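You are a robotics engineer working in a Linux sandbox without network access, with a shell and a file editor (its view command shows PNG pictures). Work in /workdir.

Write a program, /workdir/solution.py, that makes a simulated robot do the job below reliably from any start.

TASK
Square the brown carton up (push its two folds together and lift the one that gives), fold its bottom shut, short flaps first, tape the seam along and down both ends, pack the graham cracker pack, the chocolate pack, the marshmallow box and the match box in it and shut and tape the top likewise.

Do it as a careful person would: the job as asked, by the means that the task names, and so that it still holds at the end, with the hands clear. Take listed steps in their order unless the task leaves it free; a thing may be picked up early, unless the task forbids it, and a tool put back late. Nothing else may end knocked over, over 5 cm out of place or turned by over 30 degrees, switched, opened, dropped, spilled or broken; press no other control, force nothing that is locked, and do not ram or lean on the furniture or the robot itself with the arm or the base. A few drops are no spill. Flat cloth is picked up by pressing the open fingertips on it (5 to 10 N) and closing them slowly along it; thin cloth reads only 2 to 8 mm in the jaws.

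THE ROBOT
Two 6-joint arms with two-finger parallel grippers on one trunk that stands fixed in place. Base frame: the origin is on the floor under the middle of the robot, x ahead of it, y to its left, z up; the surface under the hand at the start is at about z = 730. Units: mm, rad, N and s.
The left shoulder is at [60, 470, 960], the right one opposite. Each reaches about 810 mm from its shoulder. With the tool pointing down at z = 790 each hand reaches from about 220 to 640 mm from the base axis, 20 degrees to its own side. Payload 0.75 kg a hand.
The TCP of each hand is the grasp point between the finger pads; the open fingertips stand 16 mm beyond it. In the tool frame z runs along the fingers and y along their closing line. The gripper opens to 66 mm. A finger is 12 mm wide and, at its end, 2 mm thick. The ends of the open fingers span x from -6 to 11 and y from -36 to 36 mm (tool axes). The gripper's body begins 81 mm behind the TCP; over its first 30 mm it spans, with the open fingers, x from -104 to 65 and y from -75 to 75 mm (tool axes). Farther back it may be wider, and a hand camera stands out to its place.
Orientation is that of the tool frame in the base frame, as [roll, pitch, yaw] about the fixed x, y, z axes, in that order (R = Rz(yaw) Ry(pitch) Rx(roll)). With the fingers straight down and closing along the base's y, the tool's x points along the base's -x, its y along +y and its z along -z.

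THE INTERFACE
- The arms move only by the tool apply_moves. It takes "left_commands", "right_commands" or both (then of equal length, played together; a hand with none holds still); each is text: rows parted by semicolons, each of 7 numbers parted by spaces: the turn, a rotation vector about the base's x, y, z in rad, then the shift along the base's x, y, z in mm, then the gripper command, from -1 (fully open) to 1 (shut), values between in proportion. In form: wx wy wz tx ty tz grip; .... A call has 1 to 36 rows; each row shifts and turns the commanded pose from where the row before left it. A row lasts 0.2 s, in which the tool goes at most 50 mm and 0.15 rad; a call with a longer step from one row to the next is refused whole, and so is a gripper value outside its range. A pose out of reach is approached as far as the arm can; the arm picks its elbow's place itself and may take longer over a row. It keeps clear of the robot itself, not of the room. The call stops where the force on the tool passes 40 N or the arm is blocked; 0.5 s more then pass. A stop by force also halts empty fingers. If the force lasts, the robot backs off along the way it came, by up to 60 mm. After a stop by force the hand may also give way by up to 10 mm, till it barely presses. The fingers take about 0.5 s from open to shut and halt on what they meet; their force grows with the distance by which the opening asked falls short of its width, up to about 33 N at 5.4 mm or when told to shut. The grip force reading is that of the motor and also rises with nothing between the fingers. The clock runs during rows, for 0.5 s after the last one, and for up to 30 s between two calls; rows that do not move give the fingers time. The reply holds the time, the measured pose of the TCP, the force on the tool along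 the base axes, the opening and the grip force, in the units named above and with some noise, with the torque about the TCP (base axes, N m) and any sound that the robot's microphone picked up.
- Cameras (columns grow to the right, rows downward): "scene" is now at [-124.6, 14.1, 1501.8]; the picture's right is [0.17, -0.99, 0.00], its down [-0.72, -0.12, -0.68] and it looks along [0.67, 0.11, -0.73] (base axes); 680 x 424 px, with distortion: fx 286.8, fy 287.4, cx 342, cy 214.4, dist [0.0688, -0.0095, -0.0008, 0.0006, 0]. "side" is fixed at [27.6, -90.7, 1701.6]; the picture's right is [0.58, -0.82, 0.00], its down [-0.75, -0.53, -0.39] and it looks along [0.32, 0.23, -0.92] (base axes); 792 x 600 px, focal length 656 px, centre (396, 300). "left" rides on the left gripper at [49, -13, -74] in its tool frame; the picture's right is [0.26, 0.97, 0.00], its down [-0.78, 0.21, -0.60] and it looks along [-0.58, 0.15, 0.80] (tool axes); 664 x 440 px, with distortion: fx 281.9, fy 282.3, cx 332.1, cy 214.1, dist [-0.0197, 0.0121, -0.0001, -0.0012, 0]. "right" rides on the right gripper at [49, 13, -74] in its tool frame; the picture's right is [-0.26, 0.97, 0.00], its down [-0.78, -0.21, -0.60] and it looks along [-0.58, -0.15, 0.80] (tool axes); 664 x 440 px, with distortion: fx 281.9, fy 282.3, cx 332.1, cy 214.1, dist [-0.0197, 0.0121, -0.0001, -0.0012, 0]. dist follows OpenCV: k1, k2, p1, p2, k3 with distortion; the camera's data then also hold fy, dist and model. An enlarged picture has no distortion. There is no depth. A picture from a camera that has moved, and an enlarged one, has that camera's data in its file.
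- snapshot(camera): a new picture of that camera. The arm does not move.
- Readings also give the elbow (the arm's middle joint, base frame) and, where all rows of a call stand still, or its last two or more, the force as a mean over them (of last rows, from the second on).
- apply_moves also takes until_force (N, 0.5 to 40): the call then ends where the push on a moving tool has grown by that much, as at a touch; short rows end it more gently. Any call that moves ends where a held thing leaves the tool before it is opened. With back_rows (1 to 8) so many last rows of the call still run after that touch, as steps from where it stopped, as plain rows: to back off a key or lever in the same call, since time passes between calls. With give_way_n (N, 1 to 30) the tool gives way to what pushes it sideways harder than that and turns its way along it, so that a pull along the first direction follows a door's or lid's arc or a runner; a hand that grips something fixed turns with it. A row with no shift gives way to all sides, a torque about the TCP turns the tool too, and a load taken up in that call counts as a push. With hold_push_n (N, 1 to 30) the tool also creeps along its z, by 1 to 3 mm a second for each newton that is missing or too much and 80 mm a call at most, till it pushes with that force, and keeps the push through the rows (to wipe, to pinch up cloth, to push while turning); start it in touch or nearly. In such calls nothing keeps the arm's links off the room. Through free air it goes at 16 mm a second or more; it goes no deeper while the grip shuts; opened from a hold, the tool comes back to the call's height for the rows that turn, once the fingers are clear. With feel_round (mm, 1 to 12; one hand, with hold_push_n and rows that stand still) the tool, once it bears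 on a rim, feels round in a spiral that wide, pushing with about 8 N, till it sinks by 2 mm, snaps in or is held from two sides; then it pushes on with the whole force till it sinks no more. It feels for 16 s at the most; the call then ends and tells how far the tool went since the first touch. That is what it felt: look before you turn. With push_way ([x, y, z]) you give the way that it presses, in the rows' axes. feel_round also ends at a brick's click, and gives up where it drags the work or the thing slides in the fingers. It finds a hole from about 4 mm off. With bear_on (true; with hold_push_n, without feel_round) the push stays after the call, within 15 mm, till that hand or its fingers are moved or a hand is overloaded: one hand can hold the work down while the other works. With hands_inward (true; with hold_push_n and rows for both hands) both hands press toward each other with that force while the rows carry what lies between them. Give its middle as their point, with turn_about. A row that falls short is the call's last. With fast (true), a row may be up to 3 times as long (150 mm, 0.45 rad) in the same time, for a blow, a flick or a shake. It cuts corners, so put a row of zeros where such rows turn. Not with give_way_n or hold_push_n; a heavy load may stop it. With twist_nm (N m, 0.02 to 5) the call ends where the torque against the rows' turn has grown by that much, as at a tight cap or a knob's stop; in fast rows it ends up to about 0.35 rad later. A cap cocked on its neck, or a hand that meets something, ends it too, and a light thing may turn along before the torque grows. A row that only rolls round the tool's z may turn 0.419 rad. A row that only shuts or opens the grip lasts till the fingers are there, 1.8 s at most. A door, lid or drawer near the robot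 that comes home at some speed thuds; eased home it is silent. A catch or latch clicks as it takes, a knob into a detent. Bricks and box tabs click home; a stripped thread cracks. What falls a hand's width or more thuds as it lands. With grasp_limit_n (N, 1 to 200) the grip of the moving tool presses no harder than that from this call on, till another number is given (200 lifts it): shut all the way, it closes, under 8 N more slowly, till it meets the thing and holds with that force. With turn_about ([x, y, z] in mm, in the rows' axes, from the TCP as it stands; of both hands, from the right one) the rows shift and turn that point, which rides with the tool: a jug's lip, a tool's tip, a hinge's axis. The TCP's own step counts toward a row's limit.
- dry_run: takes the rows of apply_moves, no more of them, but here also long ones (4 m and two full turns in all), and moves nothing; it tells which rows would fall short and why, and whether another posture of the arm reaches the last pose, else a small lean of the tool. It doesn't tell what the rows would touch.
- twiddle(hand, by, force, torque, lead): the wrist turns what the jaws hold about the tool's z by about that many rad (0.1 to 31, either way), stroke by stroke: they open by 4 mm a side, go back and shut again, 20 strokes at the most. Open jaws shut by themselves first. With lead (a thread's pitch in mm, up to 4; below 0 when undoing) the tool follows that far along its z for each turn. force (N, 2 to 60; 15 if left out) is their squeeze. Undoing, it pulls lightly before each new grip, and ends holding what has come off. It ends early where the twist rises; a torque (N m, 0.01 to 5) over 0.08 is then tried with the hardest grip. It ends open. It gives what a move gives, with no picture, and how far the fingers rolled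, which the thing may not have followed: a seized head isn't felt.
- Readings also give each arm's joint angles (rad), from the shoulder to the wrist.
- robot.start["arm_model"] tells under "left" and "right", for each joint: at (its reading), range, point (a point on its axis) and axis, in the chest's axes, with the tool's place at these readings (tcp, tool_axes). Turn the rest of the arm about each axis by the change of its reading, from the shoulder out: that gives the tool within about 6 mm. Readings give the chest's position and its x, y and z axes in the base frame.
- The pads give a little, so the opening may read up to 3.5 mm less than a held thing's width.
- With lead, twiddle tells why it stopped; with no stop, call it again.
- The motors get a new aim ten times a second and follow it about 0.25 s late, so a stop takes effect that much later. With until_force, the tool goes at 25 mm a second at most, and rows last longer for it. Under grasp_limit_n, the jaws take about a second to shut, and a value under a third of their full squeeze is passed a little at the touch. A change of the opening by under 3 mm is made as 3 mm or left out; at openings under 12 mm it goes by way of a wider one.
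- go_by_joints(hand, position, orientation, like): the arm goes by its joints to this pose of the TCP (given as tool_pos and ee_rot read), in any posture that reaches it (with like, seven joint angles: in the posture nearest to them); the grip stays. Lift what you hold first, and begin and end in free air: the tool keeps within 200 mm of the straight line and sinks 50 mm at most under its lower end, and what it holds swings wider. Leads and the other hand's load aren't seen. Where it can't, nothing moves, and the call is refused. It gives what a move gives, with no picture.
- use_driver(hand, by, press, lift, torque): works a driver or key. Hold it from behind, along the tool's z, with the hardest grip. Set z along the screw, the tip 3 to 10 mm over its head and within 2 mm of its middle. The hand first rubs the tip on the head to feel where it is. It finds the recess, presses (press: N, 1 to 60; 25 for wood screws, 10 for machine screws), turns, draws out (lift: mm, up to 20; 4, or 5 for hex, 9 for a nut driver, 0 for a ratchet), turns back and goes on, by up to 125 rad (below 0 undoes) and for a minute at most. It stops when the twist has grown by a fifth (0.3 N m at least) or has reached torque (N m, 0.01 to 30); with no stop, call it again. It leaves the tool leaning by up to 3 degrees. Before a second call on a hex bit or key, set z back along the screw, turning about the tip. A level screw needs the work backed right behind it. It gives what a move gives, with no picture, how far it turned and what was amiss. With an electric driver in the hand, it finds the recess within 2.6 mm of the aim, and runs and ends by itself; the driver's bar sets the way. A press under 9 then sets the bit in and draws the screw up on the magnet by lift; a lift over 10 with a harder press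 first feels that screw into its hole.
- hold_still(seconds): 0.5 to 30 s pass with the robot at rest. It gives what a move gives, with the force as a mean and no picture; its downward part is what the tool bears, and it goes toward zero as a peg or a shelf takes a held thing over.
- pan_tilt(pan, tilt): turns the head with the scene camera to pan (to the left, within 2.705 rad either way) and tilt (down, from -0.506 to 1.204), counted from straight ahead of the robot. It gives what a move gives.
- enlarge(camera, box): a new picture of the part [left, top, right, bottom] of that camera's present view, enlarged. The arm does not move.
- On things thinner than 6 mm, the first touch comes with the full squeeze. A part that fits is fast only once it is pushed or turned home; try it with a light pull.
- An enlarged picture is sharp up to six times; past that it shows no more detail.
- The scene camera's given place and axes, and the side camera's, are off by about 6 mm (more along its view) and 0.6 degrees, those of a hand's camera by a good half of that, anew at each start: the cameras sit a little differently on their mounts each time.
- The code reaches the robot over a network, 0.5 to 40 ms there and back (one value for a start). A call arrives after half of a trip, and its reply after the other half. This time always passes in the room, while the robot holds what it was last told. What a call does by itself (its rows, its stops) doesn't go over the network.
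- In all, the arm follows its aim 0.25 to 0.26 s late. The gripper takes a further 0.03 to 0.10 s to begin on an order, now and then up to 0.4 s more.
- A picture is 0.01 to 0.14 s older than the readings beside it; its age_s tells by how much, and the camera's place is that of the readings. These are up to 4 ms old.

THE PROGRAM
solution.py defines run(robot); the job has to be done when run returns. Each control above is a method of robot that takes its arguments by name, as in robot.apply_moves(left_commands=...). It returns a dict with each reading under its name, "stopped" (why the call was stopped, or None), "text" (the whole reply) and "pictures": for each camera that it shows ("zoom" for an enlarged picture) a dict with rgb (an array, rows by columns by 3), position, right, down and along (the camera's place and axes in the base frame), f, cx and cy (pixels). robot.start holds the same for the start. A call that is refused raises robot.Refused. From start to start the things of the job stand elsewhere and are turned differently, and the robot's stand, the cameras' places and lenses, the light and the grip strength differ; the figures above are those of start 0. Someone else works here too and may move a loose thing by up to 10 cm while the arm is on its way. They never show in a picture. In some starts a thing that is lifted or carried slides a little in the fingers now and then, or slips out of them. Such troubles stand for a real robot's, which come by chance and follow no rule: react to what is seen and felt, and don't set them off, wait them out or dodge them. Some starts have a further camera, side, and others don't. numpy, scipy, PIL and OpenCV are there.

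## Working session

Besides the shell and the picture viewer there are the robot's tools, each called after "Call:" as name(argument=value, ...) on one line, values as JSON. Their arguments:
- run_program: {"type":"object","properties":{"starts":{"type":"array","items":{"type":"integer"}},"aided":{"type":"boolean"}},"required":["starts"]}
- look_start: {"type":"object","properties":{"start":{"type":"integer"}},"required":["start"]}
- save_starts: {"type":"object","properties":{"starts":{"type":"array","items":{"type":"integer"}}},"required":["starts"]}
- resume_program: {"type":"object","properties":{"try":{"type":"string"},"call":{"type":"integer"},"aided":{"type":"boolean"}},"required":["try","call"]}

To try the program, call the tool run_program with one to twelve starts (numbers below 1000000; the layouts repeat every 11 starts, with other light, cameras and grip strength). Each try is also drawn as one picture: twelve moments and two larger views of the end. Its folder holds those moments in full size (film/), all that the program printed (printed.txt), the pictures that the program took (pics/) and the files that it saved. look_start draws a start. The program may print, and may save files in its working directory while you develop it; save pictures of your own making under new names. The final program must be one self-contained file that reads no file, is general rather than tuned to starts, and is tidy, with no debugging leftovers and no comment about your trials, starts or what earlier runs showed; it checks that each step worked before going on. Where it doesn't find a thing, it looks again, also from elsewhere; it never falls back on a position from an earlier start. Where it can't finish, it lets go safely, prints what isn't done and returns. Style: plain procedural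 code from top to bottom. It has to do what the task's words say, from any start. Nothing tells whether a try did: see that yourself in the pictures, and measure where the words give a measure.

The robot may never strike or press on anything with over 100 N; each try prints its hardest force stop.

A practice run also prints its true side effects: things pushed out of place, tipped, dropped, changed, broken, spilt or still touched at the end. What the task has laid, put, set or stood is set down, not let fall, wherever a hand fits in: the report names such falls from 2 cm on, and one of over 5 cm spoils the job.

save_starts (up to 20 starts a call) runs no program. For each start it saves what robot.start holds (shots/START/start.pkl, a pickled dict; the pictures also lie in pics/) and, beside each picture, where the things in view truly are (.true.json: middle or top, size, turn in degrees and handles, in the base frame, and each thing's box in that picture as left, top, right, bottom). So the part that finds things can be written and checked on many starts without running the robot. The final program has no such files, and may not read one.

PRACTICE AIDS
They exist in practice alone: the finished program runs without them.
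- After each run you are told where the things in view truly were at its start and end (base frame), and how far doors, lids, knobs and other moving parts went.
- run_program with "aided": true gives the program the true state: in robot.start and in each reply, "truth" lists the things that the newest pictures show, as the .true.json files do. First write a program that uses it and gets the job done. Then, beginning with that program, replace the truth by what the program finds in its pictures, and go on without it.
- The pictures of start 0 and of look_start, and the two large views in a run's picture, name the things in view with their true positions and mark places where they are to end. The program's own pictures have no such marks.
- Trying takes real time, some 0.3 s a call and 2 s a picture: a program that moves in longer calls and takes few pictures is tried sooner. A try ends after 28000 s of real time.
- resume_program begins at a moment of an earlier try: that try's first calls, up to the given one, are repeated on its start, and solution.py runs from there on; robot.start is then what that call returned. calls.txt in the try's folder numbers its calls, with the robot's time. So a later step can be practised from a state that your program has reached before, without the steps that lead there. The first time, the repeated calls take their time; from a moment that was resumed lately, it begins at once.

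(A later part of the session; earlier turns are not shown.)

```bash
cd /workdir; cat src/5things.py src/6square.py
```

```text
# ---------------------------------------------------------------- the gun and the packs on the table

PACKS = {'chocolate pack': ('purple', vec(125, 50, 26)), 'match box': ('yellow', vec(85, 48, 26)),
         'graham cracker pack': ('green', vec(125, 55, 40)), 'marshmallow box': ('pink', vec(105, 56, 42))}
PACK_SQUEEZE, FULL_SQUEEZE = 8, 200
HUB, ROLLER = vec(34.5, 7.5, 29), vec(141.5, -50.5, 29)
RING = [vec(np.cos(a), np.sin(a), 0) for a in np.linspace(0, 2 * np.pi, 20, endpoint=False)]
HANDLE = [[x, -18 + y * b, 29 + z * c] for x in (-152, -27) for b, c in ((11, 11), (5, 17)) for y in (-1, 1) for z in (-1, 1)]
# A model lists the colour, the colours it may border on and the convex parts of each of a thing's pieces.
GUN = [('roll', ('table', 'paper'), [[HUB + 54.5 * r + z * Z for r in RING for z in (-24, 24)]]),
       ('red', ('roll',), [[HUB + 37 * r + z * Z for r in RING for z in (23, 24)]]),
       ('red', ('table', 'card'), [HANDLE])]
GUN_DOCK, PACKING_STATION = vec(470, -455, 55), vec(375, -5, 0)
# A grip is the fingertips' place and the tool's orientation in the thing's own frame.
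SHOVE_GRIP = vec(-60, -18, 13), DOWN
WORK_GRIP = vec(-60, -18, 15), turn(Y, -45) @ DOWN @ turn(Z, 180)


def locate(model, view, guess):
    """The pose of a thing that lies near a guess; None if it is not there."""
    rims = [(view, k, *rim(view, colour, beyond)) for k, (colour, beyond, _) in enumerate(model)]
    pose, doubt, count = fit_outlines(rims, lambda pose: [placed(parts, pose) for *_, parts in model], guess, (20, 20, 10))
    parts = placed(model[-1][2], pose)
    there = share(view, parts, model[-1][0]) > 0.3 and share(view, parts, 'table') < 0.2 and doubt.max() < 3
    note('   locate', view['camera'], model[-1][0], pose, doubt, count, np.round(100 * vec(share(view, parts, model[-1][0]), share(view, parts, 'table'))))
    return pose if there and count > 50 else None


def find_gun():
    for centre, width in ((vec(480, -420, TABLE), 650), (vec(450, -250, TABLE), 1100)):
        view = scene_view(centre, width)
        patches = blobs(view, 'red', 45, fill=3)[:4]
        hubs = [middle for middle, long, short, _ in patches if 55 < short and long < 100]
        handles = [middle for middle, long, short, _ in patches if long > 70]
        for hub, handle in ((a, b) for a in hubs for b in handles if 80 < np.linalg.norm(a - b) < 170):
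            yaw = np.degrees(np.arctan2(*(hub - handle)[::-1])) - 11
            pose = locate(GUN, view, np.r_[hub - (turn(Z, yaw) @ HUB)[:2], yaw])
            if pose is not None:
                return pose
    raise Trouble('the tape gun is not in sight')


def pack_model(name):
    colour, size = PACKS[name]
    return [(colour, ('table', 'card'), [block(size)])]


def find_pack(name, view):
    colour, size = PACKS[name]
    for middle, _, _, yaw in blobs(view, colour, size[2] / 2)[:2]:
        for more in (0, 30, -30, 90):
            pose = locate(pack_model(name), view, np.r_[middle, yaw + more])
            if pose is not None:
                return pose
    raise Trouble('the %s is not in sight' % name)


def gripping(pose, grip, height=0.):
    return placed(grip[0], pose) + height * Z, turn(Z, pose[2]) @ grip[1]


def take(hand, model, pose, grip, width, squeeze, like=None):
    """Look closely at a thing, from ever nearer, and shut the fingers on it. Returns its pose."""
    jaws(**{hand: 66})
    for height in (110, 65, 65, 65):
        travel(hand, gripping(pose, grip, height), like)
        settle(hand)
        before, pose = pose, locate(model, hand_view(hand), pose)
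        need(pose is not None, 'a thing is not where it was')
        if height < 100 and np.abs(pose - before).max() < 4:
            break
    go(hand, gripping(pose, grip, 36), step=15)
    settle(hand, within=0.7)
    for height in (24, 12, 0):
        need(go(hand, gripping(pose, grip, height), step=6) and lag(hand)[2] > -5, 'the fingers came down on something')
    settle(hand)
    jaws(**{hand: 0}, grasp_limit_n=squeeze)
    rep('   took', hand)
    need(abs(gap(hand) - width) < 5, 'the fingers missed their grip')
    return pose


def let_go(hand, opening=66):
    jaws(**{hand: opening}, grasp_limit_n=FULL_SQUEEZE)
    shift(hand, 80 * Z, step=15)


def shove_gun(goal):
    """Slide the gun over the table to a pose, and note where it came from."""
    for _ in range(3):
        pose = find_gun()
        if 'gun home' in state and np.all(np.abs(pose - goal) < (20, 20, 8)):
            return
        pose = take('right', GUN, pose, SHOVE_GRIP, 22, FULL_SQUEEZE)
        note('   gun', pose, tr('tape gun'))
        state.setdefault('gun home', pose)
        go('right', [gripping(pose + (goal - pose) * part, SHOVE_GRIP, 1) for part in np.linspace(0, 1, 7)[1:]], step=12)
        settle('right', within=2)
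        let_go('right')
        park('right')
    raise Trouble('the tape gun does not stay where it is put')


def pack_grips(pose, size, leans=(0,), rolls=(0,)):
    """Grips across a pack's width that the left hand can reach, the most upright first."""
    tilts = sorted(((lean, roll) for lean in leans for roll in rolls), key=lambda tilt: abs(tilt[0]) + 3 * abs(tilt[1]))
    attitudes = [turn(Y, lean) @ turn(X, roll) @ DOWN @ turn(Z, flip) for lean, roll in tilts for flip in (0, 180)]
    grips = [(vec(8 * R[0, 0], 0, min(size[2] - 14, 23)), R) for R in attitudes]
    margins = [shift * 14 * unit(np.r_[pose[:2] - SHOULDER['left'][:2], 0]) for shift in (0, 1)]
    return [grip for grip in grips if all(posture('left', (p + margin, R)) is not None for margin in margins
                                          for p, R in (gripping(pose, grip), gripping(pose, grip, 110)))]


def packing_grips(pose, size, margin=0):
    """Upright grips on a pack that keep the hand off the carton, as it stands open for packing."""
    bulk = placed(0 * Z, PACKING_STATION), X, vec(LENGTH / 2 + 5, WIDTH / 2 + 58, HEIGHT + FLAP) + margin
    return [grip for grip in pack_grips(pose, size)
            if not touches(bulk, gripping(pose, grip)[0] + (HAND_POINTS - TIP * Z) @ gripping(pose, grip)[1].T)]


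def packs_view():
    return scene_view(vec(440, 200, TABLE), 850)


def fetch(name):
    """Move a pack that lies in the carton's way, or too far off for an upright grip, to a free place."""
    size = PACKS[name][1]
    for _ in range(3):
        view = packs_view()
        pose = find_pack(name, view)
        note('  ', name, pose, tr(name))
        if packing_grips(pose, size):
            return pose
        spots = [vec(x, y, pose[2] + (yaw - pose[2] + 90) % 180 - 90) for x in range(280, 620, 20) for y in range(170, 470, 20) for yaw in (0, 90)]
        spots = [spot for spot in spots if packing_grips(spot, size, 10)
                 and share(view, placed([block(size * vec(1, 1, 0) + vec(24, 36, 1))], spot), 'table') > 0.95]
        ways = ((grip, spot) for grip in pack_grips(pose, size, range(-30, 31, 10), (0, -6, 6, -11, 11))
                for spot in sorted(spots, key=lambda spot: np.linalg.norm(spot - pose))
                if plan({'left': [gripping(pose, grip, 70), gripping(spot, grip, 70), gripping(spot, grip)]}, 30,
                        {'left': posture('left', gripping(pose, grip))}))
        grip, spot = next(ways, (None, None))
        need(grip, 'there is no way to move the ' + name)
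        pose = take('left', pack_model(name), pose, grip, size[1], PACK_SQUEEZE)
        note('   to', spot, 'grip', grip[1][:, 2])
        need(go('left', [gripping(pose, grip, 70), gripping(spot, grip, 70), gripping(spot, grip, 12)], step=15), 'the %s slipped' % name)
        go('left', gripping(spot, grip, 1), step=5)
        let_go('left')
        park('left')
    raise Trouble('the %s does not stay where it is put' % name)


def make_room():
    shove_gun(GUN_DOCK)
    for name in PACKS:
        fetch(name)


# ---------------------------------------------------------------- squaring the carton up

BENCH = vec(385, 55, -90)


def edgewise(toward, lean):
    """Tool orientation that leans on the fingers' edge, the tips ahead and the camera on top."""
    return frame(leaning(toward, lean), np.cross(toward, Z))


def find_tube(guess):
    """The lying tube's pose and the angle of its short walls, which are near a guess."""
    view = scene_view(placed(vec(140, 0, 60), guess), 750)
    rims = [(view, 0, *rim(view, 'card', ('table', 'paper')))]
    fits = [fit_outlines(rims, lambda numbers: [placed(lying(numbers[3]), numbers)], guess + vec(0, 0, 0, more), (20, 20, 5, 15))
            for more in (0, -25, 15)]
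    numbers, doubt, count = max(fits, key=lambda fit: fit[2])
    note('   tube', numbers, doubt, count, len(rims[0][2]), 'true', true_tube())
    need(count > 0.4 * len(rims[0][2]) and doubt.max() < 4, 'the carton is not where it was')
    return numbers


def drag():
    """Slide the flat carton under two fingertips to where both hands can work on it."""
    for _ in range(4):
        flat = find_flat()[0]
        note('   flat', flat, true_tube())
        if np.all(np.abs(flat - BENCH) < (12, 12, 4)):
            return flat
        for lean in (10, 14, 18, 22):
            tips = [{hand: (placed(vec(along, 0, 10), flat + (BENCH - flat) * part), edgewise(-SIDE[hand] * Y, lean))
                     for hand, along in zip(HANDS, (35, 325))} for part in np.linspace(0, 1, 6)]
            if all(posture(hand, (p - 12 * SIDE[hand] * Y, R)) is not None for pair in tips for hand, (p, R) in pair.items()):
                break
        jaws(0, 0)
        for hand in HANDS:
            travel(hand, raised(tips[0][hand], 70))
        move(**{hand: raised(tips[0][hand], 8) for hand in HANDS}, step=15)
        need(creep({hand: -Z for hand in HANDS}, 30, give=6), 'the fingers do not find the carton')
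        rep('   on it')
        depth = {hand: (aim(hand)[0] - tips[0][hand][0])[2] for hand in HANDS}
        move(**{hand: [raised(pair[hand], depth[hand]) for pair in tips[1:]] for hand in HANDS}, step=10)
        rep('   dragged')
        move(**{hand: raised(tips[-1][hand], 70) for hand in HANDS}, step=10)
        park(*HANDS)
    raise Trouble('the flat carton does not follow the fingers')


def squeeze_open(flat, height):
    """Push the folds together, the right one at a height, and lift that one. Returns the path of its hand if it gave."""
    across = turn(Z, flat[2]) @ X
    stop, fold = placed(-13 * X, flat), placed((LENGTH + WIDTH + 13) * X, flat)
    hook = frame(leaning(-across, 25), -across)
    outer = -33 * hook[:, 1]
    ready = {'left': (stop + 10 * Z, edgewise(across, 18)), 'right': (fold - outer + 10 * Z, hook)}
    jaws(0, 66)
    for hand in HANDS:
        travel(hand, raised(ready[hand], 90))
    move(**ready, step=20)
    settle(*HANDS)
    need(creep({hand: -Z for hand in HANDS}, 26), 'the fingers do not find the table')
    rep('   table')
    table = tip('right')[2]
    go('right', ((fold - outer) * vec(1, 1, 0) + (table + height) * Z, hook), step=5)
    settle('right', within=0.5)
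    need(creep({'right': -across}, 50, step=2.5), 'the fingers do not find the folds')
    rep('   folds')
    stop, hinge, span = aim('left')[0], tip('right') - WIDTH * across - 5.6 * Z, np.linalg.norm(tip('right') + outer - tip('left'))
    note('   height', tip('right')[2] - table, 'span', span)

    def lifted(angle, push):
        return hinge + (WIDTH - push) * (np.cos(np.radians(angle)) * across + np.sin(np.radians(angle)) * Z), hook

    def backing(push, lean=18):
        return stop + push * across + (lean - 18) * 0.2 * Z, edgewise(across, lean)

    gave = move(left=[backing(8), backing(14), backing(14), backing(11)],
                right=[lifted(3, 11), lifted(7, 18), lifted(14, 18), lifted(24, 14)], step=3)
    rep('   24'); note('   span', np.linalg.norm(tip('right') + outer - tip('left')) - span)
    if gave and np.linalg.norm(tip('right') + outer - tip('left')) < span - 4:
        return lifted, backing
    move(left=backing(-6), right=lifted(1, -8), step=8)
    return None


def square():
    """Open the flat carton, and bend it past square for long enough that it rests square."""
    for height in (10, 8.5, 11.5, 7, 10):
        flat = drag()
        paths = squeeze_open(flat, height)
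        if paths:
            break
        move(**{hand: raised(aim(hand), 90) for hand in HANDS})
        park(*HANDS)
    need(paths, 'the folds do not give')
    lifted, backing = paths
    move(left=[backing(6, 26), backing(5, 35)], right=[lifted(32, 12), lifted(45, 11)], step=8)
    go('right', [lifted(angle, push) for angle, push in ((55, 11), (65, 12), (75, 14), (84, 16), (90, 17))], step=8)
    rep('   90')
    go('left', [raised(backing(-6, 35), 8), raised(backing(-30, 30), 70), raised(backing(-170, 18), 220)], step=15)
    go('right', [lifted(angle, push) for angle, push in ((98, 17), (106, 15), (114, 12), (122, 9), (130, 7), (137, 6))], step=8)
    rep('   135')
    state['robot'].hold_still(seconds=10)
    shift('right', 130 * Z, step=25)
    park(*HANDS)
    state['tube'] = find_tube(np.r_[flat, 90])


def stand_up():
    """Pinch the upper bottom flap, and set the tube down on its top flaps."""
    *pose, angle = state['tube']
    half = WIDTH / 2 * (turn(Y, -angle) @ X)
    middle, pinch = placed(vec(LENGTH / 2, 0, 3) + half, pose), half + vec(0, -95, 2)
    facing, final = pose[2], FLAP_STATION[2] - 180
    goal = placed(0 * Z, FLAP_STATION)
    aside = goal - 45 * Y

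    def hanging(place, yaw, pitch, clearance):
        attitude = turn(Z, yaw) @ turn(X, -pitch)
        centre = np.array(place)
        centre[2] = TABLE + 132 * np.sin(np.radians(pitch)) + 82 * np.cos(np.radians(pitch)) + clearance
        return centre + attitude @ pinch, attitude @ frame(Y, -Z)

    inward, R = turn(Z, facing) @ Y, hanging(middle, facing, 25, 0)[1]
    on_flap = middle + turn(Z, facing) @ pinch
    jaws(right=56)
    travel('right', (on_flap - 65 * inward + 100 * Z, R))
    go('right', [(on_flap - 65 * inward + 8 * Z, R), (on_flap, R)], step=15)
    settle('right')
    state['right']['gap'] = 0
    go('right', (on_flap + 45 * inward - 45 * R[:, 2], R), step=6)
    jaws(right=0)
    go('right', hanging(middle, facing, 25, 30), step=12)
    parts = np.linspace(0, 1, 7)[1:]
    tipping = [hanging(middle + (aside - middle) * part ** 0.5, facing + (-135 - facing) * part ** 2, 25 + 65 * part, 32) for part in parts]
    turning = [hanging(aside + (goal - aside) * part ** 2, -135 + (final + 135) * part, 90, 32 - 8 * part) for part in parts]
    need(go('right', tipping + turning, step=20), 'the carton slipped')
    go('right', hanging(goal, final, 90, 0), step=6)
    rep('   stood', 'right')
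    jaws(right=40)
    shift('right', 75 * Z)
    stands(FLAP_STATION, UPENDED)
    park('right')
```

```bash
cd /workdir; cat src/7flaps.py src/8atape.py
```

```text
# ---------------------------------------------------------------- folding the flaps

# Height of the upper long flaps' creases above the table; the short flaps' lie a little lower.
UPENDED, UPRIGHT, STEP = 182., 103., 4.
# Poses of the standing carton: its middle, and the yaw of its seam.
FLAP_STATION = vec(372, -45, -45)
TAPE_STATION = {UPENDED: vec(365, -120, -12), UPRIGHT: vec(400, -115, -12)}


def standing(rim_height, short, left, right):
    """The standing carton, with its upper flaps bent inward by these angles."""
    parts = [block(vec(LENGTH + 2 * BOARD, WIDTH + 2 * BOARD, rim_height - 6))]
    for yaw, angle in ((0, short), (180, short), (-90, left), (90, right)):
        reach, half, crease = (WIDTH / 2, LENGTH / 2 - 2, rim_height - 2) if yaw % 180 else (LENGTH / 2, WIDTH / 2 - 3, rim_height - 6)
        end = (-reach + FLAP * np.sin(np.radians(angle)), crease + FLAP * np.cos(np.radians(angle)))
        parts.append(np.array(slab((-reach, crease), end, half)) @ turn(Z, yaw).T)
    return parts


def stands(pose, rim_height, angles=(0, 0)):
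    """Note where the carton stands, and how far its left and right long flaps are bent inward."""
    state.update(box=np.array(pose), rim=rim_height, long=dict(zip(HANDS, angles)))
    flare = FLAP * np.sin(np.radians(max(0, -min(angles))))
    size = vec(LENGTH / 2 + 5, WIDTH / 2 + 5 + flare, rim_height + 5 + FLAP * (min(angles) < 80))
    state['bulk'] = placed(0 * Z, pose), turn(Z, pose[2]) @ X, size


def see_carton(shape, guess, spread, height):
    """Fit the numbers of a shape of the carton, the first three of which are its pose, to a new picture."""
    view = scene_view(placed(height * Z, guess), 680)
    rims = [(view, 0, *rim(view, 'card', ('table', 'paper'), most=500))]
    fits = [fit_outlines(rims, lambda numbers: [placed(shape(*numbers[3:]), numbers)], guess, spread, gates=(gate, 25, 10, 5, 2.5))
            for gate in (30, 110)]
    numbers, doubt, count = max(fits, key=lambda fit: fit[2])
    empty = share(view, placed(shape(*numbers[3:]), numbers), 'table')
    note('   box', numbers, doubt, count, len(rims[0][2]), round(100 * empty), 'true', true_box())
    need(count > 60 and empty < 0.1 and doubt[:3].max() < 3, 'the carton is not where it was')
    return numbers


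def find_box(short=0, left=0, right=0):
    """Look where the carton stands now, with its flaps at about these angles."""
    numbers = see_carton(lambda *angles: standing(state['rim'], *angles), np.r_[state['box'], short, left, right],
                         (20, 20, 8, 5, 6, 6), state['rim'] - 20)
    stands(numbers[:3], state['rim'], numbers[4:])


def on_box(x, y, z):
    """A point given along the seam, to its left and above the rim."""
    return placed(vec(x, y, state['rim'] + z), state['box'])


def box_axes():
    return turn(Z, state['box'][2]) @ X, turn(Z, state['box'][2]) @ Y


def pushing(toward, lean):
    """Tool orientation that leans on the fingers' edge, the tips ahead and the camera below."""
    return edgewise(unit(toward), lean) @ turn(Z, 180)


def on_flap(crease, inward, angle, radius, off, R):
    """The pose of shut fingers that touch the outer face of a flap, bent inward by an angle."""
    along = np.sin(np.radians(angle)) * inward + np.cos(np.radians(angle)) * Z
    outer = np.sin(np.radians(angle)) * Z - np.cos(np.radians(angle)) * inward
    return crease + radius * along + (2 + off + 5.5 * abs(R[:, 0] @ outer) + 2 * abs(R[:, 1] @ outer)) * outer, R


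def fold_short():
    """Bend both short flaps far into the carton, for long enough that they rest level."""
    seam, _ = box_axes()

    def at(angle, radius=55, lean=48, off=0):
        return {hand: on_flap(on_box(-113 * SIDE[hand], 0, -STEP), SIDE[hand] * seam, angle, radius, off, pushing(SIDE[hand] * seam, lean))
                for hand in HANDS}

    jaws(0, 0)
    for hand in HANDS:
        travel(hand, at(0, off=30)[hand])
    move(**at(0, off=20), step=15)
    settle(*HANDS)
    move(**together([at(angle) for angle in (0, 15, 30, 45)] + [at(60, 45, 32)]
                    + [at(angle, 42, 32 if angle < 140 else 25) for angle in range(75, 166, 15)]), step=8)
    rep('   bent'); dlook(on_box(0, 0, 0), 500, 'bent')
    state['robot'].hold_still(seconds=12)
    move(**together([at(angle, 42, 32) for angle in range(140, 50, -20)]), step=10)
    move(**{hand: raised(aim(hand), 90) for hand in HANDS})
    park(*HANDS)


def bring_box(goal, short):
    """Take the carton by its right long flap to a pose, unless it stands there."""
    for _ in range(4):
        find_box(short, *state['long'].values())
        start, lift = state['box'], 25 if state['rim'] == UPENDED else 2
        if np.all(np.abs(start - goal) < (9, 9, 5)):
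            return
        bent = turn(X, -state['long']['right'])

        def at(part, radius=45, height=0):
            pose = start + (goal - start) * part
            return placed(vec(0, -WIDTH / 2 - BOARD / 2, state['rim'] + height) + radius * bent @ Z, pose), turn(Z, pose[2]) @ bent @ DOWN

        jaws(right=56)
        travel('right', at(0, 115))
        go('right', at(0), step=15)
        settle('right')
        jaws(right=0)
        rep('   pinched', 'right')
        go('right', [at(part, height=lift) for part in np.linspace(0, 1, 4)], step=12)
        go('right', at(1), step=6)
        settle('right', within=2)
        jaws(right=40)
        go('right', at(1, 125), step=15)
        stands(goal, state['rim'], state['long'].values())
        park('right')
    raise Trouble('the carton does not stay where it is put')


def holding_down(along, height, aside=0, lean=42, skew=40):
    """The pose of the open left hand across the seam, at a height above the shut flaps."""
    return on_box(along, aside, 6.5 + height), pushing(turn(Z, -skew) @ box_axes()[0], lean)


def fold_long():
    """Fold both long flaps, and leave the left hand holding them down."""
    seam, side = box_axes()
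    attitude = {'left': pushing(0.3 * seam - side, 48), 'right': pushing(side - 0.2 * seam, 48)}

    def at(angle, off=-6, radius=62):
        return {hand: on_flap(on_box(15, 81.5 * SIDE[hand], 0), -SIDE[hand] * side, angle, radius, off, attitude[hand]) for hand in HANDS}

    first = min(state['long'].values()) - 20
    jaws(0, 0)
    for hand in HANDS:
        travel(hand, raised(at(first, 5, 105)[hand], 40))
    move(**together([at(first, 5, 105), at(first, 5)]), step=15)
    settle(*HANDS)
    for angle in np.arange(first + 15, 20, 15):
        move(**at(angle), step=8); rep('   %d' % angle); dlook(on_box(0, 0, 0), 500) if angle < -20 else 0
    move(**at(30), step=8)
    rep('   30')
    need(all(np.linalg.norm(lag(hand)) < 16 for hand in HANDS), 'the long flaps jam')
    move(**together([at(angle) for angle in (45, 60, 75, 90)]), step=8)
    rep('   90'); dlook(on_box(0, 0, 0), 500, 'shut')
    state['robot'].hold_still(seconds=10)
    go('left', [at(angle, 0)['left'] for angle in (80, 60, 40)], step=15)
    state['left']['gap'] = 66
    go('left', holding_down(-45, 75, 25))
    go('left', [holding_down(-45, height, aside) for height, aside in ((45, 14), (22, 6), (0, 0), (-20, 0))], step=8)
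    p, R = aim('right')
    go('right', [(p + 25 * Z, R), (p + 70 * Z - 70 * side, R)], step=15)
    stands(state['box'], state['rim'], (90, 90))
    park('right')
    rep('   held', 'left'); dlook(on_box(0, 0, 0), 500, 'held')


def fold_flaps():
    bring_box(FLAP_STATION, 0)
    fold_short()
    bring_box(TAPE_STATION[state['rim']], 87)
    fold_long()


# ---------------------------------------------------------------- taping

END = LENGTH / 2 + BOARD
WRIST_UNDER = vec(0, 0, 0, -1.8, -0.8, -2.5)


def gun_attitude(yaw, pitch, roll=90):
    return turn(Z, yaw) @ turn(Y, pitch) @ turn(X, roll)


def wielding(roller, attitude):
    """The right hand's pose that puts the gun's roller at a place."""
    place, R = state['held']
    return roller + attitude @ (place - ROLLER), attitude @ R


def rolling(along, height, pitch, aside=0):
    """The right hand's pose with the roller at a place along the seam, and at a height above the shut flaps."""
    return wielding(on_box(along, aside, 2 + height), gun_attitude(state['box'][2], pitch))


def beside():
    return rolling(END + 25, UPENDED - state['rim'], 80, -170)


def on_nose(pose):
    """Poses that roll the gun up from lying at a pose till it stands on its roller, and lift it."""
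    poses = []
    for part in np.linspace(0, 1, 11):
        attitude = gun_attitude(pose[2] - (pose[2] + 5) * part, 55 * part, 90 * part)
        height = ROLLER[2] * abs(attitude[2, 2]) + 12 * np.hypot(*attitude[2, :2])
        poses.append(wielding(placed(np.r_[ROLLER[:2], height], pose), attitude))
    return poses + [wielding(vec(520, -350, 800), gun_attitude(-8, 60))]


def lift_gun():
    pose = take('right', GUN, find_gun(), WORK_GRIP, 22, FULL_SQUEEZE, WRIST_UNDER)
    state['held'] = WORK_GRIP
    note('   gun', pose, tr('tape gun'))
    need(go('right', on_nose(pose), step=15) and swing(right=beside()), 'the tape gun slipped')
    go('right', rolling(END + 15, max(40, UPENDED - state['rim']), 80, -80), step=20)


def lay_gun():
    go('right', beside())
    poses = on_nose(GUN_DOCK)[::-1]
    swing(right=poses[0], like=vec(0, 0, 0, -2, -0.8, 0.8))
    go('right', poses[1:], step=15)
    let_go('right')
    park('right')


def sight_gun():
    """Hold the gun over the far end, and see how far it has swung in the fingers and where the carton stands."""
    go('right', rolling(END + 5, 40, 80), step=12)
    settle('right', within=2)
    p, R = tip_pose('right')
    view = scene_view(p - 110 * Z, 400)
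    band = np.array([[[x, -40, z] for x in range(30, 130, 5)] for z in (-3, 0, 9, 13, 45, 49, 58, 61)], float)

    def match(grip):
        hue, saturation, _ = sample(view, 'hsv', p + (band - grip[0]) @ grip[1] @ R.T).T
        rows = (saturation * (np.abs(hue - 30) < 15)).mean(axis=0)
        return rows[2:6].mean() - rows[[0, 1, 6, 7]].mean()

    grips = [(WORK_GRIP[0], turn(Y, swung) @ WORK_GRIP[1]) for swung in np.arange(-12, 12.1, 0.25)]
    scores = np.convolve([match(grip) for grip in grips], np.ones(7) / 7, 'same')
    note('   swung', np.argmax(scores) / 4 - 12, 'score', round(100 * scores.max()))
    need(scores.max() > 0.15 and gap('right') > 15, 'the tape gun is not in the hand as it should be')
    state['held'] = grips[np.argmax(scores)]
    find_box(90, 90, 90)
    gunlog('sighted')


def hold_box(along):
    """Press the carton down with the left hand, behind or before its middle."""
    lean, skew = (42, 40) if along < 0 else (55, 80)
    travel('left', holding_down(along, 70, 0, lean, skew))
    go('left', holding_down(along, 5, 0, lean, skew))
    go('left', holding_down(along, -22, 0, lean, skew), step=6)
    rep('   holding', 'left')


def release_box():
    shift('left', 70 * Z)
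    park('left')


def press_roller(poses, twist):
    """Go through poses till the tape is heard to take or the gun bears a twist; returns the number of the last one."""
    def torque():
        return np.array(state['reading']['right_ft_torque']) @ box_axes()[1]

    free, rips = torque(), state['rips']
    for k, pose in enumerate(poses):
        need(go('right', pose, step=4), 'the tape gun ran into something')
        gunlog('press', False)
        if state['rips'] > rips or abs(torque() - free) > twist:
            break
    return k


def tape_far_end(more):
    go('right', [rolling(END + 24, 25, 85), rolling(END + 22, -52, 85)], step=8)
    settle('right', within=2)
    gunlog('free')
    depth = 4 * press_roller([rolling(END - 4 * k, -52, 85) for k in range(11)], 0.8) + 4 + more
    go('right', [rolling(END - depth, height, 85) for height in (-52, -4)], step=4)
    gunlog('up')
    go('right', [rolling(END + 20, -8, 85), rolling(END + 20, 25, 85)], step=8)


def tape_top(more):
    def at(along, height):
        return rolling(along, height, 72.5 + along / 15)

    go('right', at(END - 22, 26), step=8)
    settle('right', within=1.5)
    need(creep({'right': -Z}, 36, give=6, step=3), 'the roller does not find the carton')
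    height = 26 + (aim('right')[0] - at(END - 22, 26)[0])[2] - 3 - more
    gunlog('down %.0f' % height)
    go('right', at(END - 13, height), step=4)
    gunlog('back')
    go('right', at(END - 75, height), step=4)
    gunlog('top')
    release_box()
    find_box(90, 90, 90)
    go('right', at(-END - 3, height + 2), step=4)
    gunlog('top')
    go('right', at(-END - 3, 25), step=8)


def tape_near_end(more):
    pitch = 22 if state['rim'] == UPENDED else 26

    def at(depth, height):
        return rolling(-END - 12 + depth, height + 0.9 * depth, pitch)

    go('right', [rolling(-END - 30, 25, 45), rolling(-END - 30, 0, pitch)], step=8)
    hold_box(30)
    go('right', rolling(-END - 22, -10, pitch), step=4)
    settle('right', within=2)
    gunlog('free')
    depth = 3 * press_roller([at(3 * k, -10) for k in range(10)], 0.7) + 3 + more
    go('right', at(depth, -10), step=4)
    gunlog('pressed')
    go('right', at(depth, -50), step=4)
    gunlog('down')
    go('right', [rolling(-END - 30, -45, pitch + 3), rolling(-END - 30, 0, 35)], step=6)
    go('right', [rolling(-END - 30, 60, 45), rolling(-END - 30, 60, 60, -120)], step=12)


def bare(view, places):
    """Whether there is a stretch without tape among places on the seam, given along it and above the shut flaps."""
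    points = np.array([[[on_box(along, middle + aside, 2 + height) for aside in range(-9, 10, 2)] for along, height in places]
                       for middle in (-45, 0, 45)])
    right, seam, left = np.log(10 + np.median(sample(view, 'rgb', points), axis=2))
    contrast = np.min([np.linalg.norm(seam - card, axis=1) for card in (left, right, (left + right) / 2)], axis=0)
    note('   tape', np.round(100 * contrast).astype(int))
    return bool(np.any(np.convolve(contrast < 0.08, np.ones(3), 'valid') == 3))


def untaped():
    """Which of the far end, the top and the near end still lack tape."""
    find_box(90, 90, 90)
    view = scene_view(on_box(-20, 0, 0), 450)
    top = bare(view, [(along, 0) for along in np.arange(-END + 5, END - 4, 4)])
    near = bare(view, [(-END, -depth) for depth in range(6, 48, 4)])
    target = on_box(END, 0, -30)
    poses = [viewpoint('right', on_box(END + 100, aside, 110), target, roll) for aside in (-80, -110, -140) for roll in range(0, 360, 30)]
    travel('right', next(pose for pose in poses if posture('right', pose) is not None and clear('right', [posture('right', pose)])))
    far = bare(hand_view('right'), [(END, -depth) for depth in range(6, 48, 4)])
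    park('right')
    return far, top, near


def tape_seam():
    lift_gun()
    sight_gun()
    tape_far_end(0)
    sight_gun()
    tape_top(0)
    tape_near_end(0)
    release_box()
    lay_gun()
    note('   untaped', untaped())
```

```bash
cd /workdir; cat src/8bturn.py src/8cpack.py src/9dev.py; cat dev/build.py dev/mock.py dev/stubs.py dev/off.py dev/last.sh
```

```text
# ---------------------------------------------------------------- turning the carton over

TURNING_STATION = vec(385, 0, 0)
FLARE = -52.


def on_end():
    """The carton on one end with its mouth away from the robot, about the middle of its shut bottom's lower edge."""
    return [np.asarray(part) @ turn(Y, 90).T + END * Z for part in standing(UPRIGHT, 0, 0, 0)]


def quarter_turn(start, end, swung, highest):
    """Clamp the long walls between the backs of the shut fingers, and tip the carton toward the robot.

    `start` and `end` are the middle between the fingers and the carton's yaw: x, y, yaw and height."""
    def clamping(part, half, height=None):
        *pose, level = start + (end - start) * part
        side = turn(Z, pose[2]) @ Y
        back = turn(side, swung - 90 * part) @ Z
        return {hand: (placed(vec(0, SIDE[hand] * half, level if height is None else height), pose),
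                       frame(-back - 0.445 * SIDE[hand] * side, -side)) for hand in HANDS}

    def excess():
        return (lag('right') - lag('left')) @ unit(aim('left')[0] - aim('right')[0]) - 13

    jaws(0, 0)
    for hand in HANDS:
        travel(hand, clamping(0, 130)[hand])
    move(**clamping(0, 98), step=15)
    settle(*HANDS)
    half = 94
    while excess() < 0:
        half -= 2
        need(half > 66 and move(**clamping(0, half), step=4), 'the hands do not get hold of the carton')
    rep('   clamped %.0f' % half)
    move(**clamping(0, half, start[3] + 20), step=10)
    for part in np.linspace(0, 1, 5)[1:]:
        move(**clamping(part, half, highest), step=16)
        rep('   %.2f %.1f' % (part, half)); dlook((380, -50, 880), 600)
        need(excess() > -9, 'the carton slipped from the hands')
        half += np.clip(excess(), -6, 6) / 2
    move(**clamping(1, half, end[3] + 20), step=10)
    move(**clamping(1, half, end[3] - 3), step=4)
    rep('   down')
    move(**together([clamping(1, 105), clamping(1, 135)]), step=8)


def turn_over():
    find_box(90, 90, 90)
    quarter_turn(np.r_[state['box'], UPENDED - 56], np.r_[TURNING_STATION, END], 15, 182)
    state['bulk'] = placed(34 * X, TURNING_STATION), X, vec(95, WIDTH / 2 + 5, 2 * END)
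    park(*HANDS)
    pose = see_carton(on_end, TURNING_STATION - vec(58, 0, 0), (20, 20, 8), 120)
    state['bulk'] = placed(92 * X, pose), turn(Z, pose[2]) @ X, vec(95, WIDTH / 2 + 5, 2 * END)
    quarter_turn(np.r_[placed(58 * X, pose)[:2], pose[2], END + 62], np.r_[TURNING_STATION - vec(30, 0, 0), 58], 35, 200)
    stands(TURNING_STATION + vec(35, 0, 0), UPRIGHT)
    park(*HANDS)


def flare():
    """Bend both long flaps outward for good, to make room for the hand."""
    bring_box(PACKING_STATION, 0)

    def at(angle, radius=55):
        reach, rise = radius * np.sin(np.radians(angle)), radius * np.cos(np.radians(angle))
        return {hand: (on_box(0, SIDE[hand] * (WIDTH / 2 + 33 + reach), rise), turn(Z, state['box'][2]) @ DOWN) for hand in HANDS}

    jaws(66, 66)
    for hand in HANDS:
        travel(hand, raised(at(-25)[hand], 60))
    move(**at(-25), step=15)
    settle(*HANDS)
    move(**together([at(angle) for angle in (0, 15, 30, 45, 60, 75, 92)]), step=8)
    rep('   flared')
    state['robot'].hold_still(seconds=10)
    move(**together([at(angle) for angle in (75, 60, 45, 30)]), step=10)
    move(**{hand: raised(aim(hand), 70) for hand in HANDS})
    stands(state['box'], UPRIGHT, (FLARE, FLARE))
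    park(*HANDS)


# ---------------------------------------------------------------- packing

FLOOR = 2 * BOARD
# The packs lie across the seam: the low ones at the ends, where the short flaps dip, the tall ones stacked between.
STOWAGE = {'chocolate pack': (-64, 0), 'match box': (64, 0), 'graham cracker pack': (0, 0), 'marshmallow box': (0, 40)}


def way_in(name, pose, grip, about_face):
    """The left hand's poses from a pack on the table to its place; at the ends the hand leans away from the wall."""
    along, bed = STOWAGE[name]
    lean = -20 * np.sign(along)
    attitude = turn(Z, state['box'][2]) @ turn(Y, lean) @ turn(Z, about_face)
    R = attitude @ grip[1]
    aside = 5 * np.sign(R[:, 0] @ box_axes()[1])
    rest = FLOOR + bed + 4 + PACKS[name][1][1] / 2 * abs(np.sin(np.radians(lean))) - state['rim']
    return [gripping(pose, grip, 110), gripping(pose, grip, 175)] + [
        (on_box(along, y, z) + attitude @ grip[0], R) for y, z in ((190, 72), (50, 66), (aside, 15), (aside, rest))]


def stow(name):
    size = PACKS[name][1]
    pose = fetch(name)
    find_box(0, *state['long'].values())
    options = []
    for grip in packing_grips(pose, size):
        for about_face in (90, -90):
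            start = posture('left', gripping(pose, grip))
            planned = plan({'left': way_in(name, pose, grip, about_face)}, 30, {'left': start})
            if planned:
                options.append((abs(planned['left'][-1][5] - start[5]), grip, about_face))
    need(options, 'there is no way into the carton for the ' + name)
    _, grip, about_face = min(options, key=lambda option: option[0])
    pose = take('left', pack_model(name), pose, grip, size[1], PACK_SQUEEZE)
    note('   pose', pose, tr(name), about_face, grip[1][0, 0])
    *over, mouth, rest = way_in(name, pose, grip, about_face)
    need(go('left', over[:1], step=20), 'the %s slipped' % name)
    rep('   lifted', 'left'); hand_view('left')
    need(go('left', over[1:] + [mouth], step=20), 'the %s slipped' % name)
    settle('left', within=1.5)
    hand_view('left')
    go('left', raised(rest, 15), step=12)
    settle('left')
    go('left', rest, step=5)
    settle('left')
    rep('   down', 'left'); dlook(on_box(0, 0, 0), 500)
    jaws(left=66, grasp_limit_n=FULL_SQUEEZE)
    go('left', raised(rest, 30), step=5)
    go('left', [mouth, over[-1]], step=20)
    hand_view('left')
    park('left')
    dlook(on_box(0, 0, 0), 500); note('   lies', tr(name), true_box())


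def pack():
    for name in STOWAGE:
        stow(name)


# ---- dev only
import builtins, pickle, time, base64, traceback, zlib
np.set_printoptions(precision=1, suppress=True, linewidth=220)
TRUTH={}; CALLS=[0]; HEARD=[]
def note(*a):
    with open('log.txt','a') as f: builtins.print(*[round(float(x),1) if isinstance(x,(float,np.floating)) else x for x in a],file=f)
class Counting:
    def __init__(s,r): s.r=r; s.start=r.start; s.Refused=r.Refused
    def __getattr__(s,n):
        def f(**k):
            CALLS[0]+=1; r=getattr(s.r,n)(**k)
            if r.get('pictures'):
                state['now']={t['name']:t for t in r.get('truth',[])}; TRUTH.update(state['now'])
                rd={k:v for k,v in state['reading'].items() if k not in('pictures','text','truth')}
                with open('views.pkl','ab') as f: pickle.dump((CALLS[0],k.get('camera'),rd,state['now'],dict(joint_offset),dict(mount_error),state.get('held')),f)
            for l in r.get('text','').split('\n'):
                if l.startswith('heard'): HEARD.append(l[7:40])
            return r
        return f
def rep(tag='',*hands):
    note(tag,*[f"{h[0]} tip{tip(h)} err{tip(h)-aim(h)[0]} F{np.round(force(h))} gap{gap(h):.0f}" for h in hands or HANDS],*HEARD); HEARD.clear()
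def qs(*hands): note('  q',*[np.round(joints(h),2).tolist() for h in hands or HANDS])
def brief(tag=''):
    o=[]
    for n,t in state.get('now',{}).items():
        n=n.replace('brown carton','')
        if n=='': o.append(f"C{[int(v) for v in t['centre']]} yaw{t['yaw']:g} tilt{t['tilt']:g}")
        elif 'now' in t and (abs(t['now'])>2 or 'wall' in n) and 'back wall' not in n and not ('right wall' in n and 'brown carton left wall' in state['now']): o.append(f"{''.join(w[0] for w in n.split())}={t['now']:.0f}")
    note('   T',tag,' '.join(o),*HEARD); HEARD.clear()
def tr(name):
    t=next((t for n,t in TRUTH.items() if name in n and ('centre' in t or 'top' in t)),None); return t and (t.get('centre',t.get('top')),t.get('yaw'),t.get('tilt'))
def true_tube():
    t=TRUTH.get('brown carton'); w=state.get('now',{}).get('brown carton left wall') or state.get('now',{}).get('brown carton right wall')
    return t and np.r_[placed(-115*X,(*t['centre'][:2],t['yaw']))[:2],t['yaw'],w['now'] if w else -1,t['tilt']]
def true_box():
    t=state.get('now',{}).get('brown carton inside'); f=[(''.join(w[0] for w in n.split()[2:]),round(x['now'])) for n,x in state.get('now',{}).items() if 'now' in x and (abs(x['now'])>2 and 'flap' in n or n.endswith('left wall') or n.endswith('right wall'))]
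    return t and f"{t['top'][:2]} {(t['yaw']+90)%180-90:.0f} "+' '.join(f'{a}={b}' for a,b in sorted(f))
def true_gun():
    t=next((t for n,t in state.get('now',{}).items() if n.endswith('tape gun') and 'handles' in t),None)
    if not t: return None
    G0=tip_pose('right')[1]@state['held'][1].T; c=vec(*t['centre']); d=vec(*t['handles'][0])-c
    def res(v):
        G=rotation(v)@G0
        return np.r_[G@vec(-94,-18,0)-d,1.0*(np.degrees(np.arccos(G[2,2]))-t['tilt']),np.hypot(*G[:2,0])*(np.degrees(wrap(np.arctan2(G[1,0],G[0,0])-np.radians(t['yaw'])))),v*2]
    G=rotation(least_squares(res,np.zeros(3)).x)@G0
    return c+G@(ROLLER-29*Z),G
def gunlog(tag,look=True):
    if look: state['robot'].snapshot(camera='scene')
    g=true_gun() if look else None; s,w=box_axes(); p,R=tip_pose('right'); G=R@state['held'][1].T; ro=p+G@(ROLLER-state['held'][0])
    t=TRUTH.get('brown carton inside'); B=on_box(0,0,2)
    f=lambda r,G:'%.0f %.0f %.0f p%.0f'%((r-B)@s,(r-B)@w,(r-B)[2],np.degrees(np.arctan2(-G[2,0],G[:,0]@s)))
    note('   ',tag,'read',f(ro,G),'true',g and f(*g),'tq %.2f'%(state['reading']['right_ft_torque']@w),'gap',gap('right'),'box',t and np.round(np.r_[(vec(*t['top'])-B)@s,(vec(*t['top'])-B)@w,(t['yaw']-state['box'][2]+90)%180-90]),*HEARD); HEARD.clear()
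def dlook(P=(400,-60,830),w=700,tag=''):
    v=scene_view(vec(*P),w); brief(tag); return v
def checkpoint(name):
    d={k:v for k,v in state.items() if k not in('robot','reading','scene','now')}
    if 'scene' in state: d['scene']=dict(state['scene'],hsv=None,rgb=np.zeros(state['scene']['rgb'].shape[:2],bool))
    pickle.dump((CALLS[0],d,joint_offset,mount_error,TRUTH),open(f'cp_{name}.pkl','wb'))
def run(robot):
    robot=Counting(robot); TRUTH.update({t['name']:t for t in robot.start.get('truth',[])})
    if RESUME:
        CALLS[0],d,jo,me,T=pickle.loads(zlib.decompress(base64.b64decode(RESUME))); state.update(d,robot=robot,reading=robot.start); state.setdefault('rips',0); joint_offset.update(jo); mount_error.update(me); TRUTH.update(T)
    else: begin(robot)
    try:
        for name in STEPS:
            t=time.time(); note('==',name,'call',CALLS[0],'t',state['reading']['t']); eval(name if '(' in name else name+'()'); checkpoint(name.split('(')[0]+''.join(c for c in name.partition('(')[2] if c.isalnum()))
        note('== end call',CALLS[0],'t',state['reading']['t'])
    except Exception as e:
        note('FAILED',repr(e),' < '.join(f'{f.name}:{f.lineno}' for f in traceback.extract_tb(e.__traceback__)[:0:-1]))
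        try: dlook(w=900,tag='failed')
        except Exception: pass
    if BYE: robot.pan_tilt(pan=2.6,tilt=-0.4)
#!/usr/bin/env python3
# build.py [-r RUN CHECKPOINT] [-x extra.py] [-k] step step ...
import sys,glob,pickle,base64,zlib,py_compile,os
os.chdir('/workdir'); a=sys.argv[1:]; res='None'; extra=''; bye=True
while a and a[0][0]=='-':
    if a[0]=='-r':
        run=glob.glob(f'runs/{a[1]}*')[0]; b=open(f'{run}/cp_{a[2]}.pkl','rb').read(); res=repr(base64.b64encode(zlib.compress(b)).decode()); print('resume',run[5:],'call',pickle.loads(b)[0]); a=a[3:]
    elif a[0]=='-x': extra+=open(a[1]).read(); a=a[2:]
    elif a[0]=='-k': bye=False; a=a[1:]
if len(a)==1 and ':' in a[0]:
    allsteps=open('dev/steps.txt').read().split(); i,j=a[0].split(':'); a=allsteps[allsteps.index(i) if i else 0:allsteps.index(j)+1 if j else None]
open('solution.py','w').write(''.join(open(f).read() for f in sorted(glob.glob('src/*.py')))+extra+f'\nSTEPS={a!r}\nBYE={bye}\nRESUME={res}\n')
py_compile.compile('solution.py',doraise=True)
import sys,pickle,json,glob,os,numpy as np,traceback
os.makedirs('/tmp/mock',exist_ok=True); os.chdir('/tmp/mock')
def one(st):
    if os.path.exists('log.txt'): os.remove('log.txt')
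    G={}; exec(compile(open('/workdir/solution.py').read(),'solution.py','exec'),G)
    start=pickle.load(open(f'/workdir/shots/{st}/start.pkl','rb')); T={}
    for f in glob.glob(f'/workdir/shots/{st}/pics/*.true.json'):
        for t in json.load(open(f))['things']: T[t['name']]=t
    GUN={2:(470,-415,5),4:(535,-439,-3),5:(438,-366,33),7:(480,-440,5),8:(414,-388,-8),9:(420,-400,10),10:(474,-416,10)}
    if 'red tape gun' not in T: g=GUN[st]; T['red tape gun']=dict(name='red tape gun',centre=[g[0],g[1],759],yaw=g[2],tilt=0)
    start['truth']=list(T.values())
    class Rb:
        class Refused(Exception): pass
        def __init__(s): s.start=start; s.r=dict(start); s.r['stopped']=None; s.r['text']=''; s.n=0
        def put(s,h):
            q=G['state'][h]['q']-G['joint_offset'][h]; p,R=G['forward'](h,q)
            s.r[h+'_tool_pos']=list(p); s.r[h+'_ee_rot']=list(G['Rotation'].from_matrix(R).as_euler('xyz'))
            s.r[h+'_joint angles']=list(np.insert(q*G['JOINT_SIGN'][h],2,0)); s.r[h+'_finger_gap']=G['state'][h]['gap']
        def apply_moves(s,**k):
            s.n+=1
            for h in('left','right'):
                if h+'_commands' in k:
                    A=np.array([[float(x) for x in r.split()] for r in k[h+'_commands'].split(';')])
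                    if np.linalg.norm(A[:,3:6],axis=1).max()>50 or np.linalg.norm(A[:,:3],axis=1).max()>.15: print('ROW TOO LONG')
                s.put(h)
            s.r['t']=round(s.r['t']+.5+.2*len(A),1); return dict(s.r)
        def enlarge(s,camera,box):
            assert box[2]>box[0] and box[3]>box[1] and min(box)>=0,box
            return {'pictures':{'zoom':start['pictures'][camera]},'truth':start['truth']}
        def snapshot(s,camera): return {'pictures':{camera:start['pictures'][camera]},'truth':start['truth']}
        def __getattr__(s,n): return lambda **k: dict(s.r,pictures=None)
    rb=Rb()
    if G['RESUME']:
        _,d,jo,_,_=pickle.loads(G['zlib'].decompress(G['base64'].b64decode(G['RESUME']))); G['state'].update(d); G['joint_offset'].update(jo); rb.put('left'); rb.put('right'); start.update(rb.r)
    G['T']=T; exec(open('/workdir/dev/stubs.py').read(),G)
    G['run'](rb); L=open('log.txt').read()
    print(st,[l for l in L.split('\n') if l.startswith('FAILED')] or 'ok',rb.n,'moves',rb.r['t'],'s')
    if 'v' in sys.argv: print(L)
    print('   tight:',*[f'{k[0]}/{k[1]} r{v[0]:.0f} j{v[1]:.2f} d{v[2]:.0f};' for k,v in G['REACH'].items() if (v[0]>585 or v[1]<.15 or v[2]<15) and k[0]!='survey'])
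for a in sys.argv[1:]:
    if a=='all': [one(s) for s in range(11)]
    elif a not in 'vq': one(int(a))
def fit_outlines(rims,shapes,guess,spread,gates=None):
    shapes(np.asarray(guess,float)); return np.asarray(guess,float),np.asarray(spread,float)*.02,200*len(rims)
def calibrate(views,flat): return np.r_[flat,np.zeros(30)],np.zeros(33),200*len(views)
def rim(*a,**k): return np.zeros((100,2)),np.zeros((100,2))
W={n:np.r_[t['centre'][:2],t['yaw']] for n,t in T.items() if 'yaw' in t and 'centre' in t}
W['flat']=np.r_[placed(-115*X,W['brown carton'])[:2],W['brown carton'][2]]; seen={}
def find_flat():
    seen['flat']=seen.get('flat',0)+1
    return (BENCH if seen.get('dragged') else W['flat']),scene_view(vec(400,-60,TABLE),900)
def locate(model,view,guess): return np.asarray(guess,float)
def find_gun(): return seen.get('gun',W['red tape gun'])
def find_pack(name,view): seen['pack']=name; return W[name]
def share(view,parts,*c):
    p=np.asarray(parts)[0]; r=cv2.minAreaRect(p[:,:2].astype(np.float32))
    return float(all(cv2.rotatedRectangleIntersection(r,(tuple(W[n][:2]),tuple(PACKS[n][1][:2]),W[n][2]))[0]==0 for n in PACKS))
def creep(ways,most,give=4.,step=2.):
    if give==6: seen['dragged']=1
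    move(**{h:(aim(h)[0]+w*min(most/2,14),aim(h)[1]) for h,w in ways.items()}); return True
_need=need
def need(c,t):
    if not c and not any(k in t for k in ('missed','do not give')): _need(c,t)
_let=let_go; _take=take
def take(hand,model,pose,grip,*a,**k): seen['grip']=grip; return _take(hand,model,pose,grip,*a,**k)
def let_go(hand,*a,**k):
    p,R=aim(hand); K=R@seen['grip'][1].T; pose=np.r_[(p-K@seen['grip'][0])[:2],np.degrees(np.arctan2(K[1,0],K[0,0]))]
    if hand=='right': seen['gun']=pose
    else: W[seen['pack']]=pose
    _let(hand,*a,**k)
_play=play
def play(planned,**k):
    import inspect
    fn=next(f.function for f in inspect.stack(0)[1:] if f.function not in('move','go','shift','travel','swing','creep','park','let_go','<lambda>'))
    for h,qs_ in planned.items():
        for q in qs_:
            p,R=forward(h,q); d=np.linalg.norm(p-WRIST*R[:,2]-SHOULDER[h]); m=min((q-JOINT_LOW).min(),(JOINT_HIGH-q).min()); hull=p+HAND_HULL@R.T
            deck=np.maximum(hull[:,0]-DECK_FRONT,hull[:,2]-DECK_TOP).min()
            o=REACH.setdefault((fn,h[0]),[0,9,999]); o[:]=max(o[0],d),min(o[1],m),min(o[2],deck)
    if 'q' in __import__('sys').argv: note('      ',fn,*[(h[0],round(np.linalg.norm(forward(h,v[-1])[0]-WRIST*forward(h,v[-1])[1][:,2]-SHOULDER[h])),np.round(v[-1],2).tolist()) for h,v in planned.items()])
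    return _play(planned,**k)
REACH={}
def true_gun(): return None
if 'gun home' in state: seen['gun']=GUN_DOCK
def bare(*a): return False
def sight_gun():
    go('right', rolling(END + 5, 40, 80), step=12)
_share=share
def share(view,parts,*c): return 0. if len(parts)==5 else _share(view,parts,*c)
_lag=lag
def lag(hand):
    import inspect
    if inspect.stack(0)[1].function=='excess': return -SIDE[hand]*Y*max(0,88-np.linalg.norm(aim('left')[0]-aim('right')[0])/2)
    return _lag(hand)

def see_carton(shape,guess,spread,height): return np.asarray(guess,float)
# offline access to the pictures of runs
import glob,json,pickle,os,sys,numpy as np
from PIL import Image
os.chdir('/workdir')
exec(''.join(open(f).read() for f in sorted(glob.glob('src/*.py'))))
def note(*a): print(*[round(float(x),1) if isinstance(x,(float,np.floating)) else x for x in a])
def rundir(run): return sorted(glob.glob(f'runs/{run}*'))[0]
def index(run):
    out={}; f=rundir(run)+'/views.pkl'
    if os.path.exists(f):
        with open(f,'rb') as h:
            try:
                while True: r=pickle.load(h); out[r[0]]=r
            except EOFError: pass
    return out
def cal(run,cp):
    _,d,jo,me,T=pickle.load(open(f'{rundir(run)}/cp_{cp}.pkl','rb')); joint_offset.update(jo); mount_error.update(me); state.update(d); return T
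def load(run,call,camera='scene'):
    ix=index(run); fs=sorted((f for f in glob.glob(f'{rundir(run)}/pics/*.png') if '/000_' not in f),key=lambda f:int(os.path.basename(f).split('_')[0]))
    ks=[k for k,r in ix.items() if r[1]]
    f=fs[len(fs)-len(ks)+ks.index(call)] if ix else glob.glob(f'{rundir(run)}/pics/{call:03d}_*.png')[0]; p=json.load(open(f[:-3]+'json')); p['rgb']=np.array(Image.open(f).convert('RGB'))
    r=index(run).get(call)
    if r: camera=r[1]; state['reading']=r[2]; state['now']=r[3]; TRUTH.update(r[3]); joint_offset.update(r[4]); mount_error.update(r[5]); state['held']=r[6]
    return as_view(camera,p)
def draw(view,parts=(),rims=(),text=''):
    im=view['rgb'].copy()
    for part in parts:
        fl=project(view,np.asarray(part)).astype(np.float32); cv2.polylines(im,[np.round((cv2.convexHull(fl)-.5)*8).astype(np.int32)],True,(0,255,255),1,cv2.LINE_AA,3)
    for px in rims:
        for x,y in px: cv2.circle(im,(int(x),int(y)),1,(255,0,255),-1)
    cv2.putText(im,str(text),(4,14),0,.45,(255,255,0),1); return im
def sheet(ims,cols=3,scale=.8,out='pics/m.png'):
    ims=[cv2.resize(i,None,fx=scale,fy=scale,interpolation=cv2.INTER_AREA) for i in ims]; h=max(i.shape[0] for i in ims); w=max(i.shape[1] for i in ims)
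    W=np.zeros((h*((len(ims)+cols-1)//cols),w*cols,3),np.uint8)
    for k,i in enumerate(ims): W[h*(k//cols):h*(k//cols)+i.shape[0],w*(k%cols):w*(k%cols)+i.shape[1]]=i
    Image.fromarray(W).save(out)
#!/bin/bash
# usage: last.sh cols scale pattern ; env W N M R A(=first picture number)
cd /workdir; R=${R:-$(ls -d runs/* | sort | tail -1)}; echo $R
cat $R/log.txt 2>/dev/null | cut -c1-${W:-170} | tail -${N:-200}
F=$(ls $R/pics/*.png 2>/dev/null | grep -v /000_ | awk -F/ -v a=${A:-0} '{split($NF,x,"_"); if (x[1]+0>=a) print}' | grep -E "${3:-zoom}" | tail -${M:-24}); [ -n "$F" ] && python3 dev/mont.py pics/m.png ${1:-3} ${2:-0.7} $F; true
```

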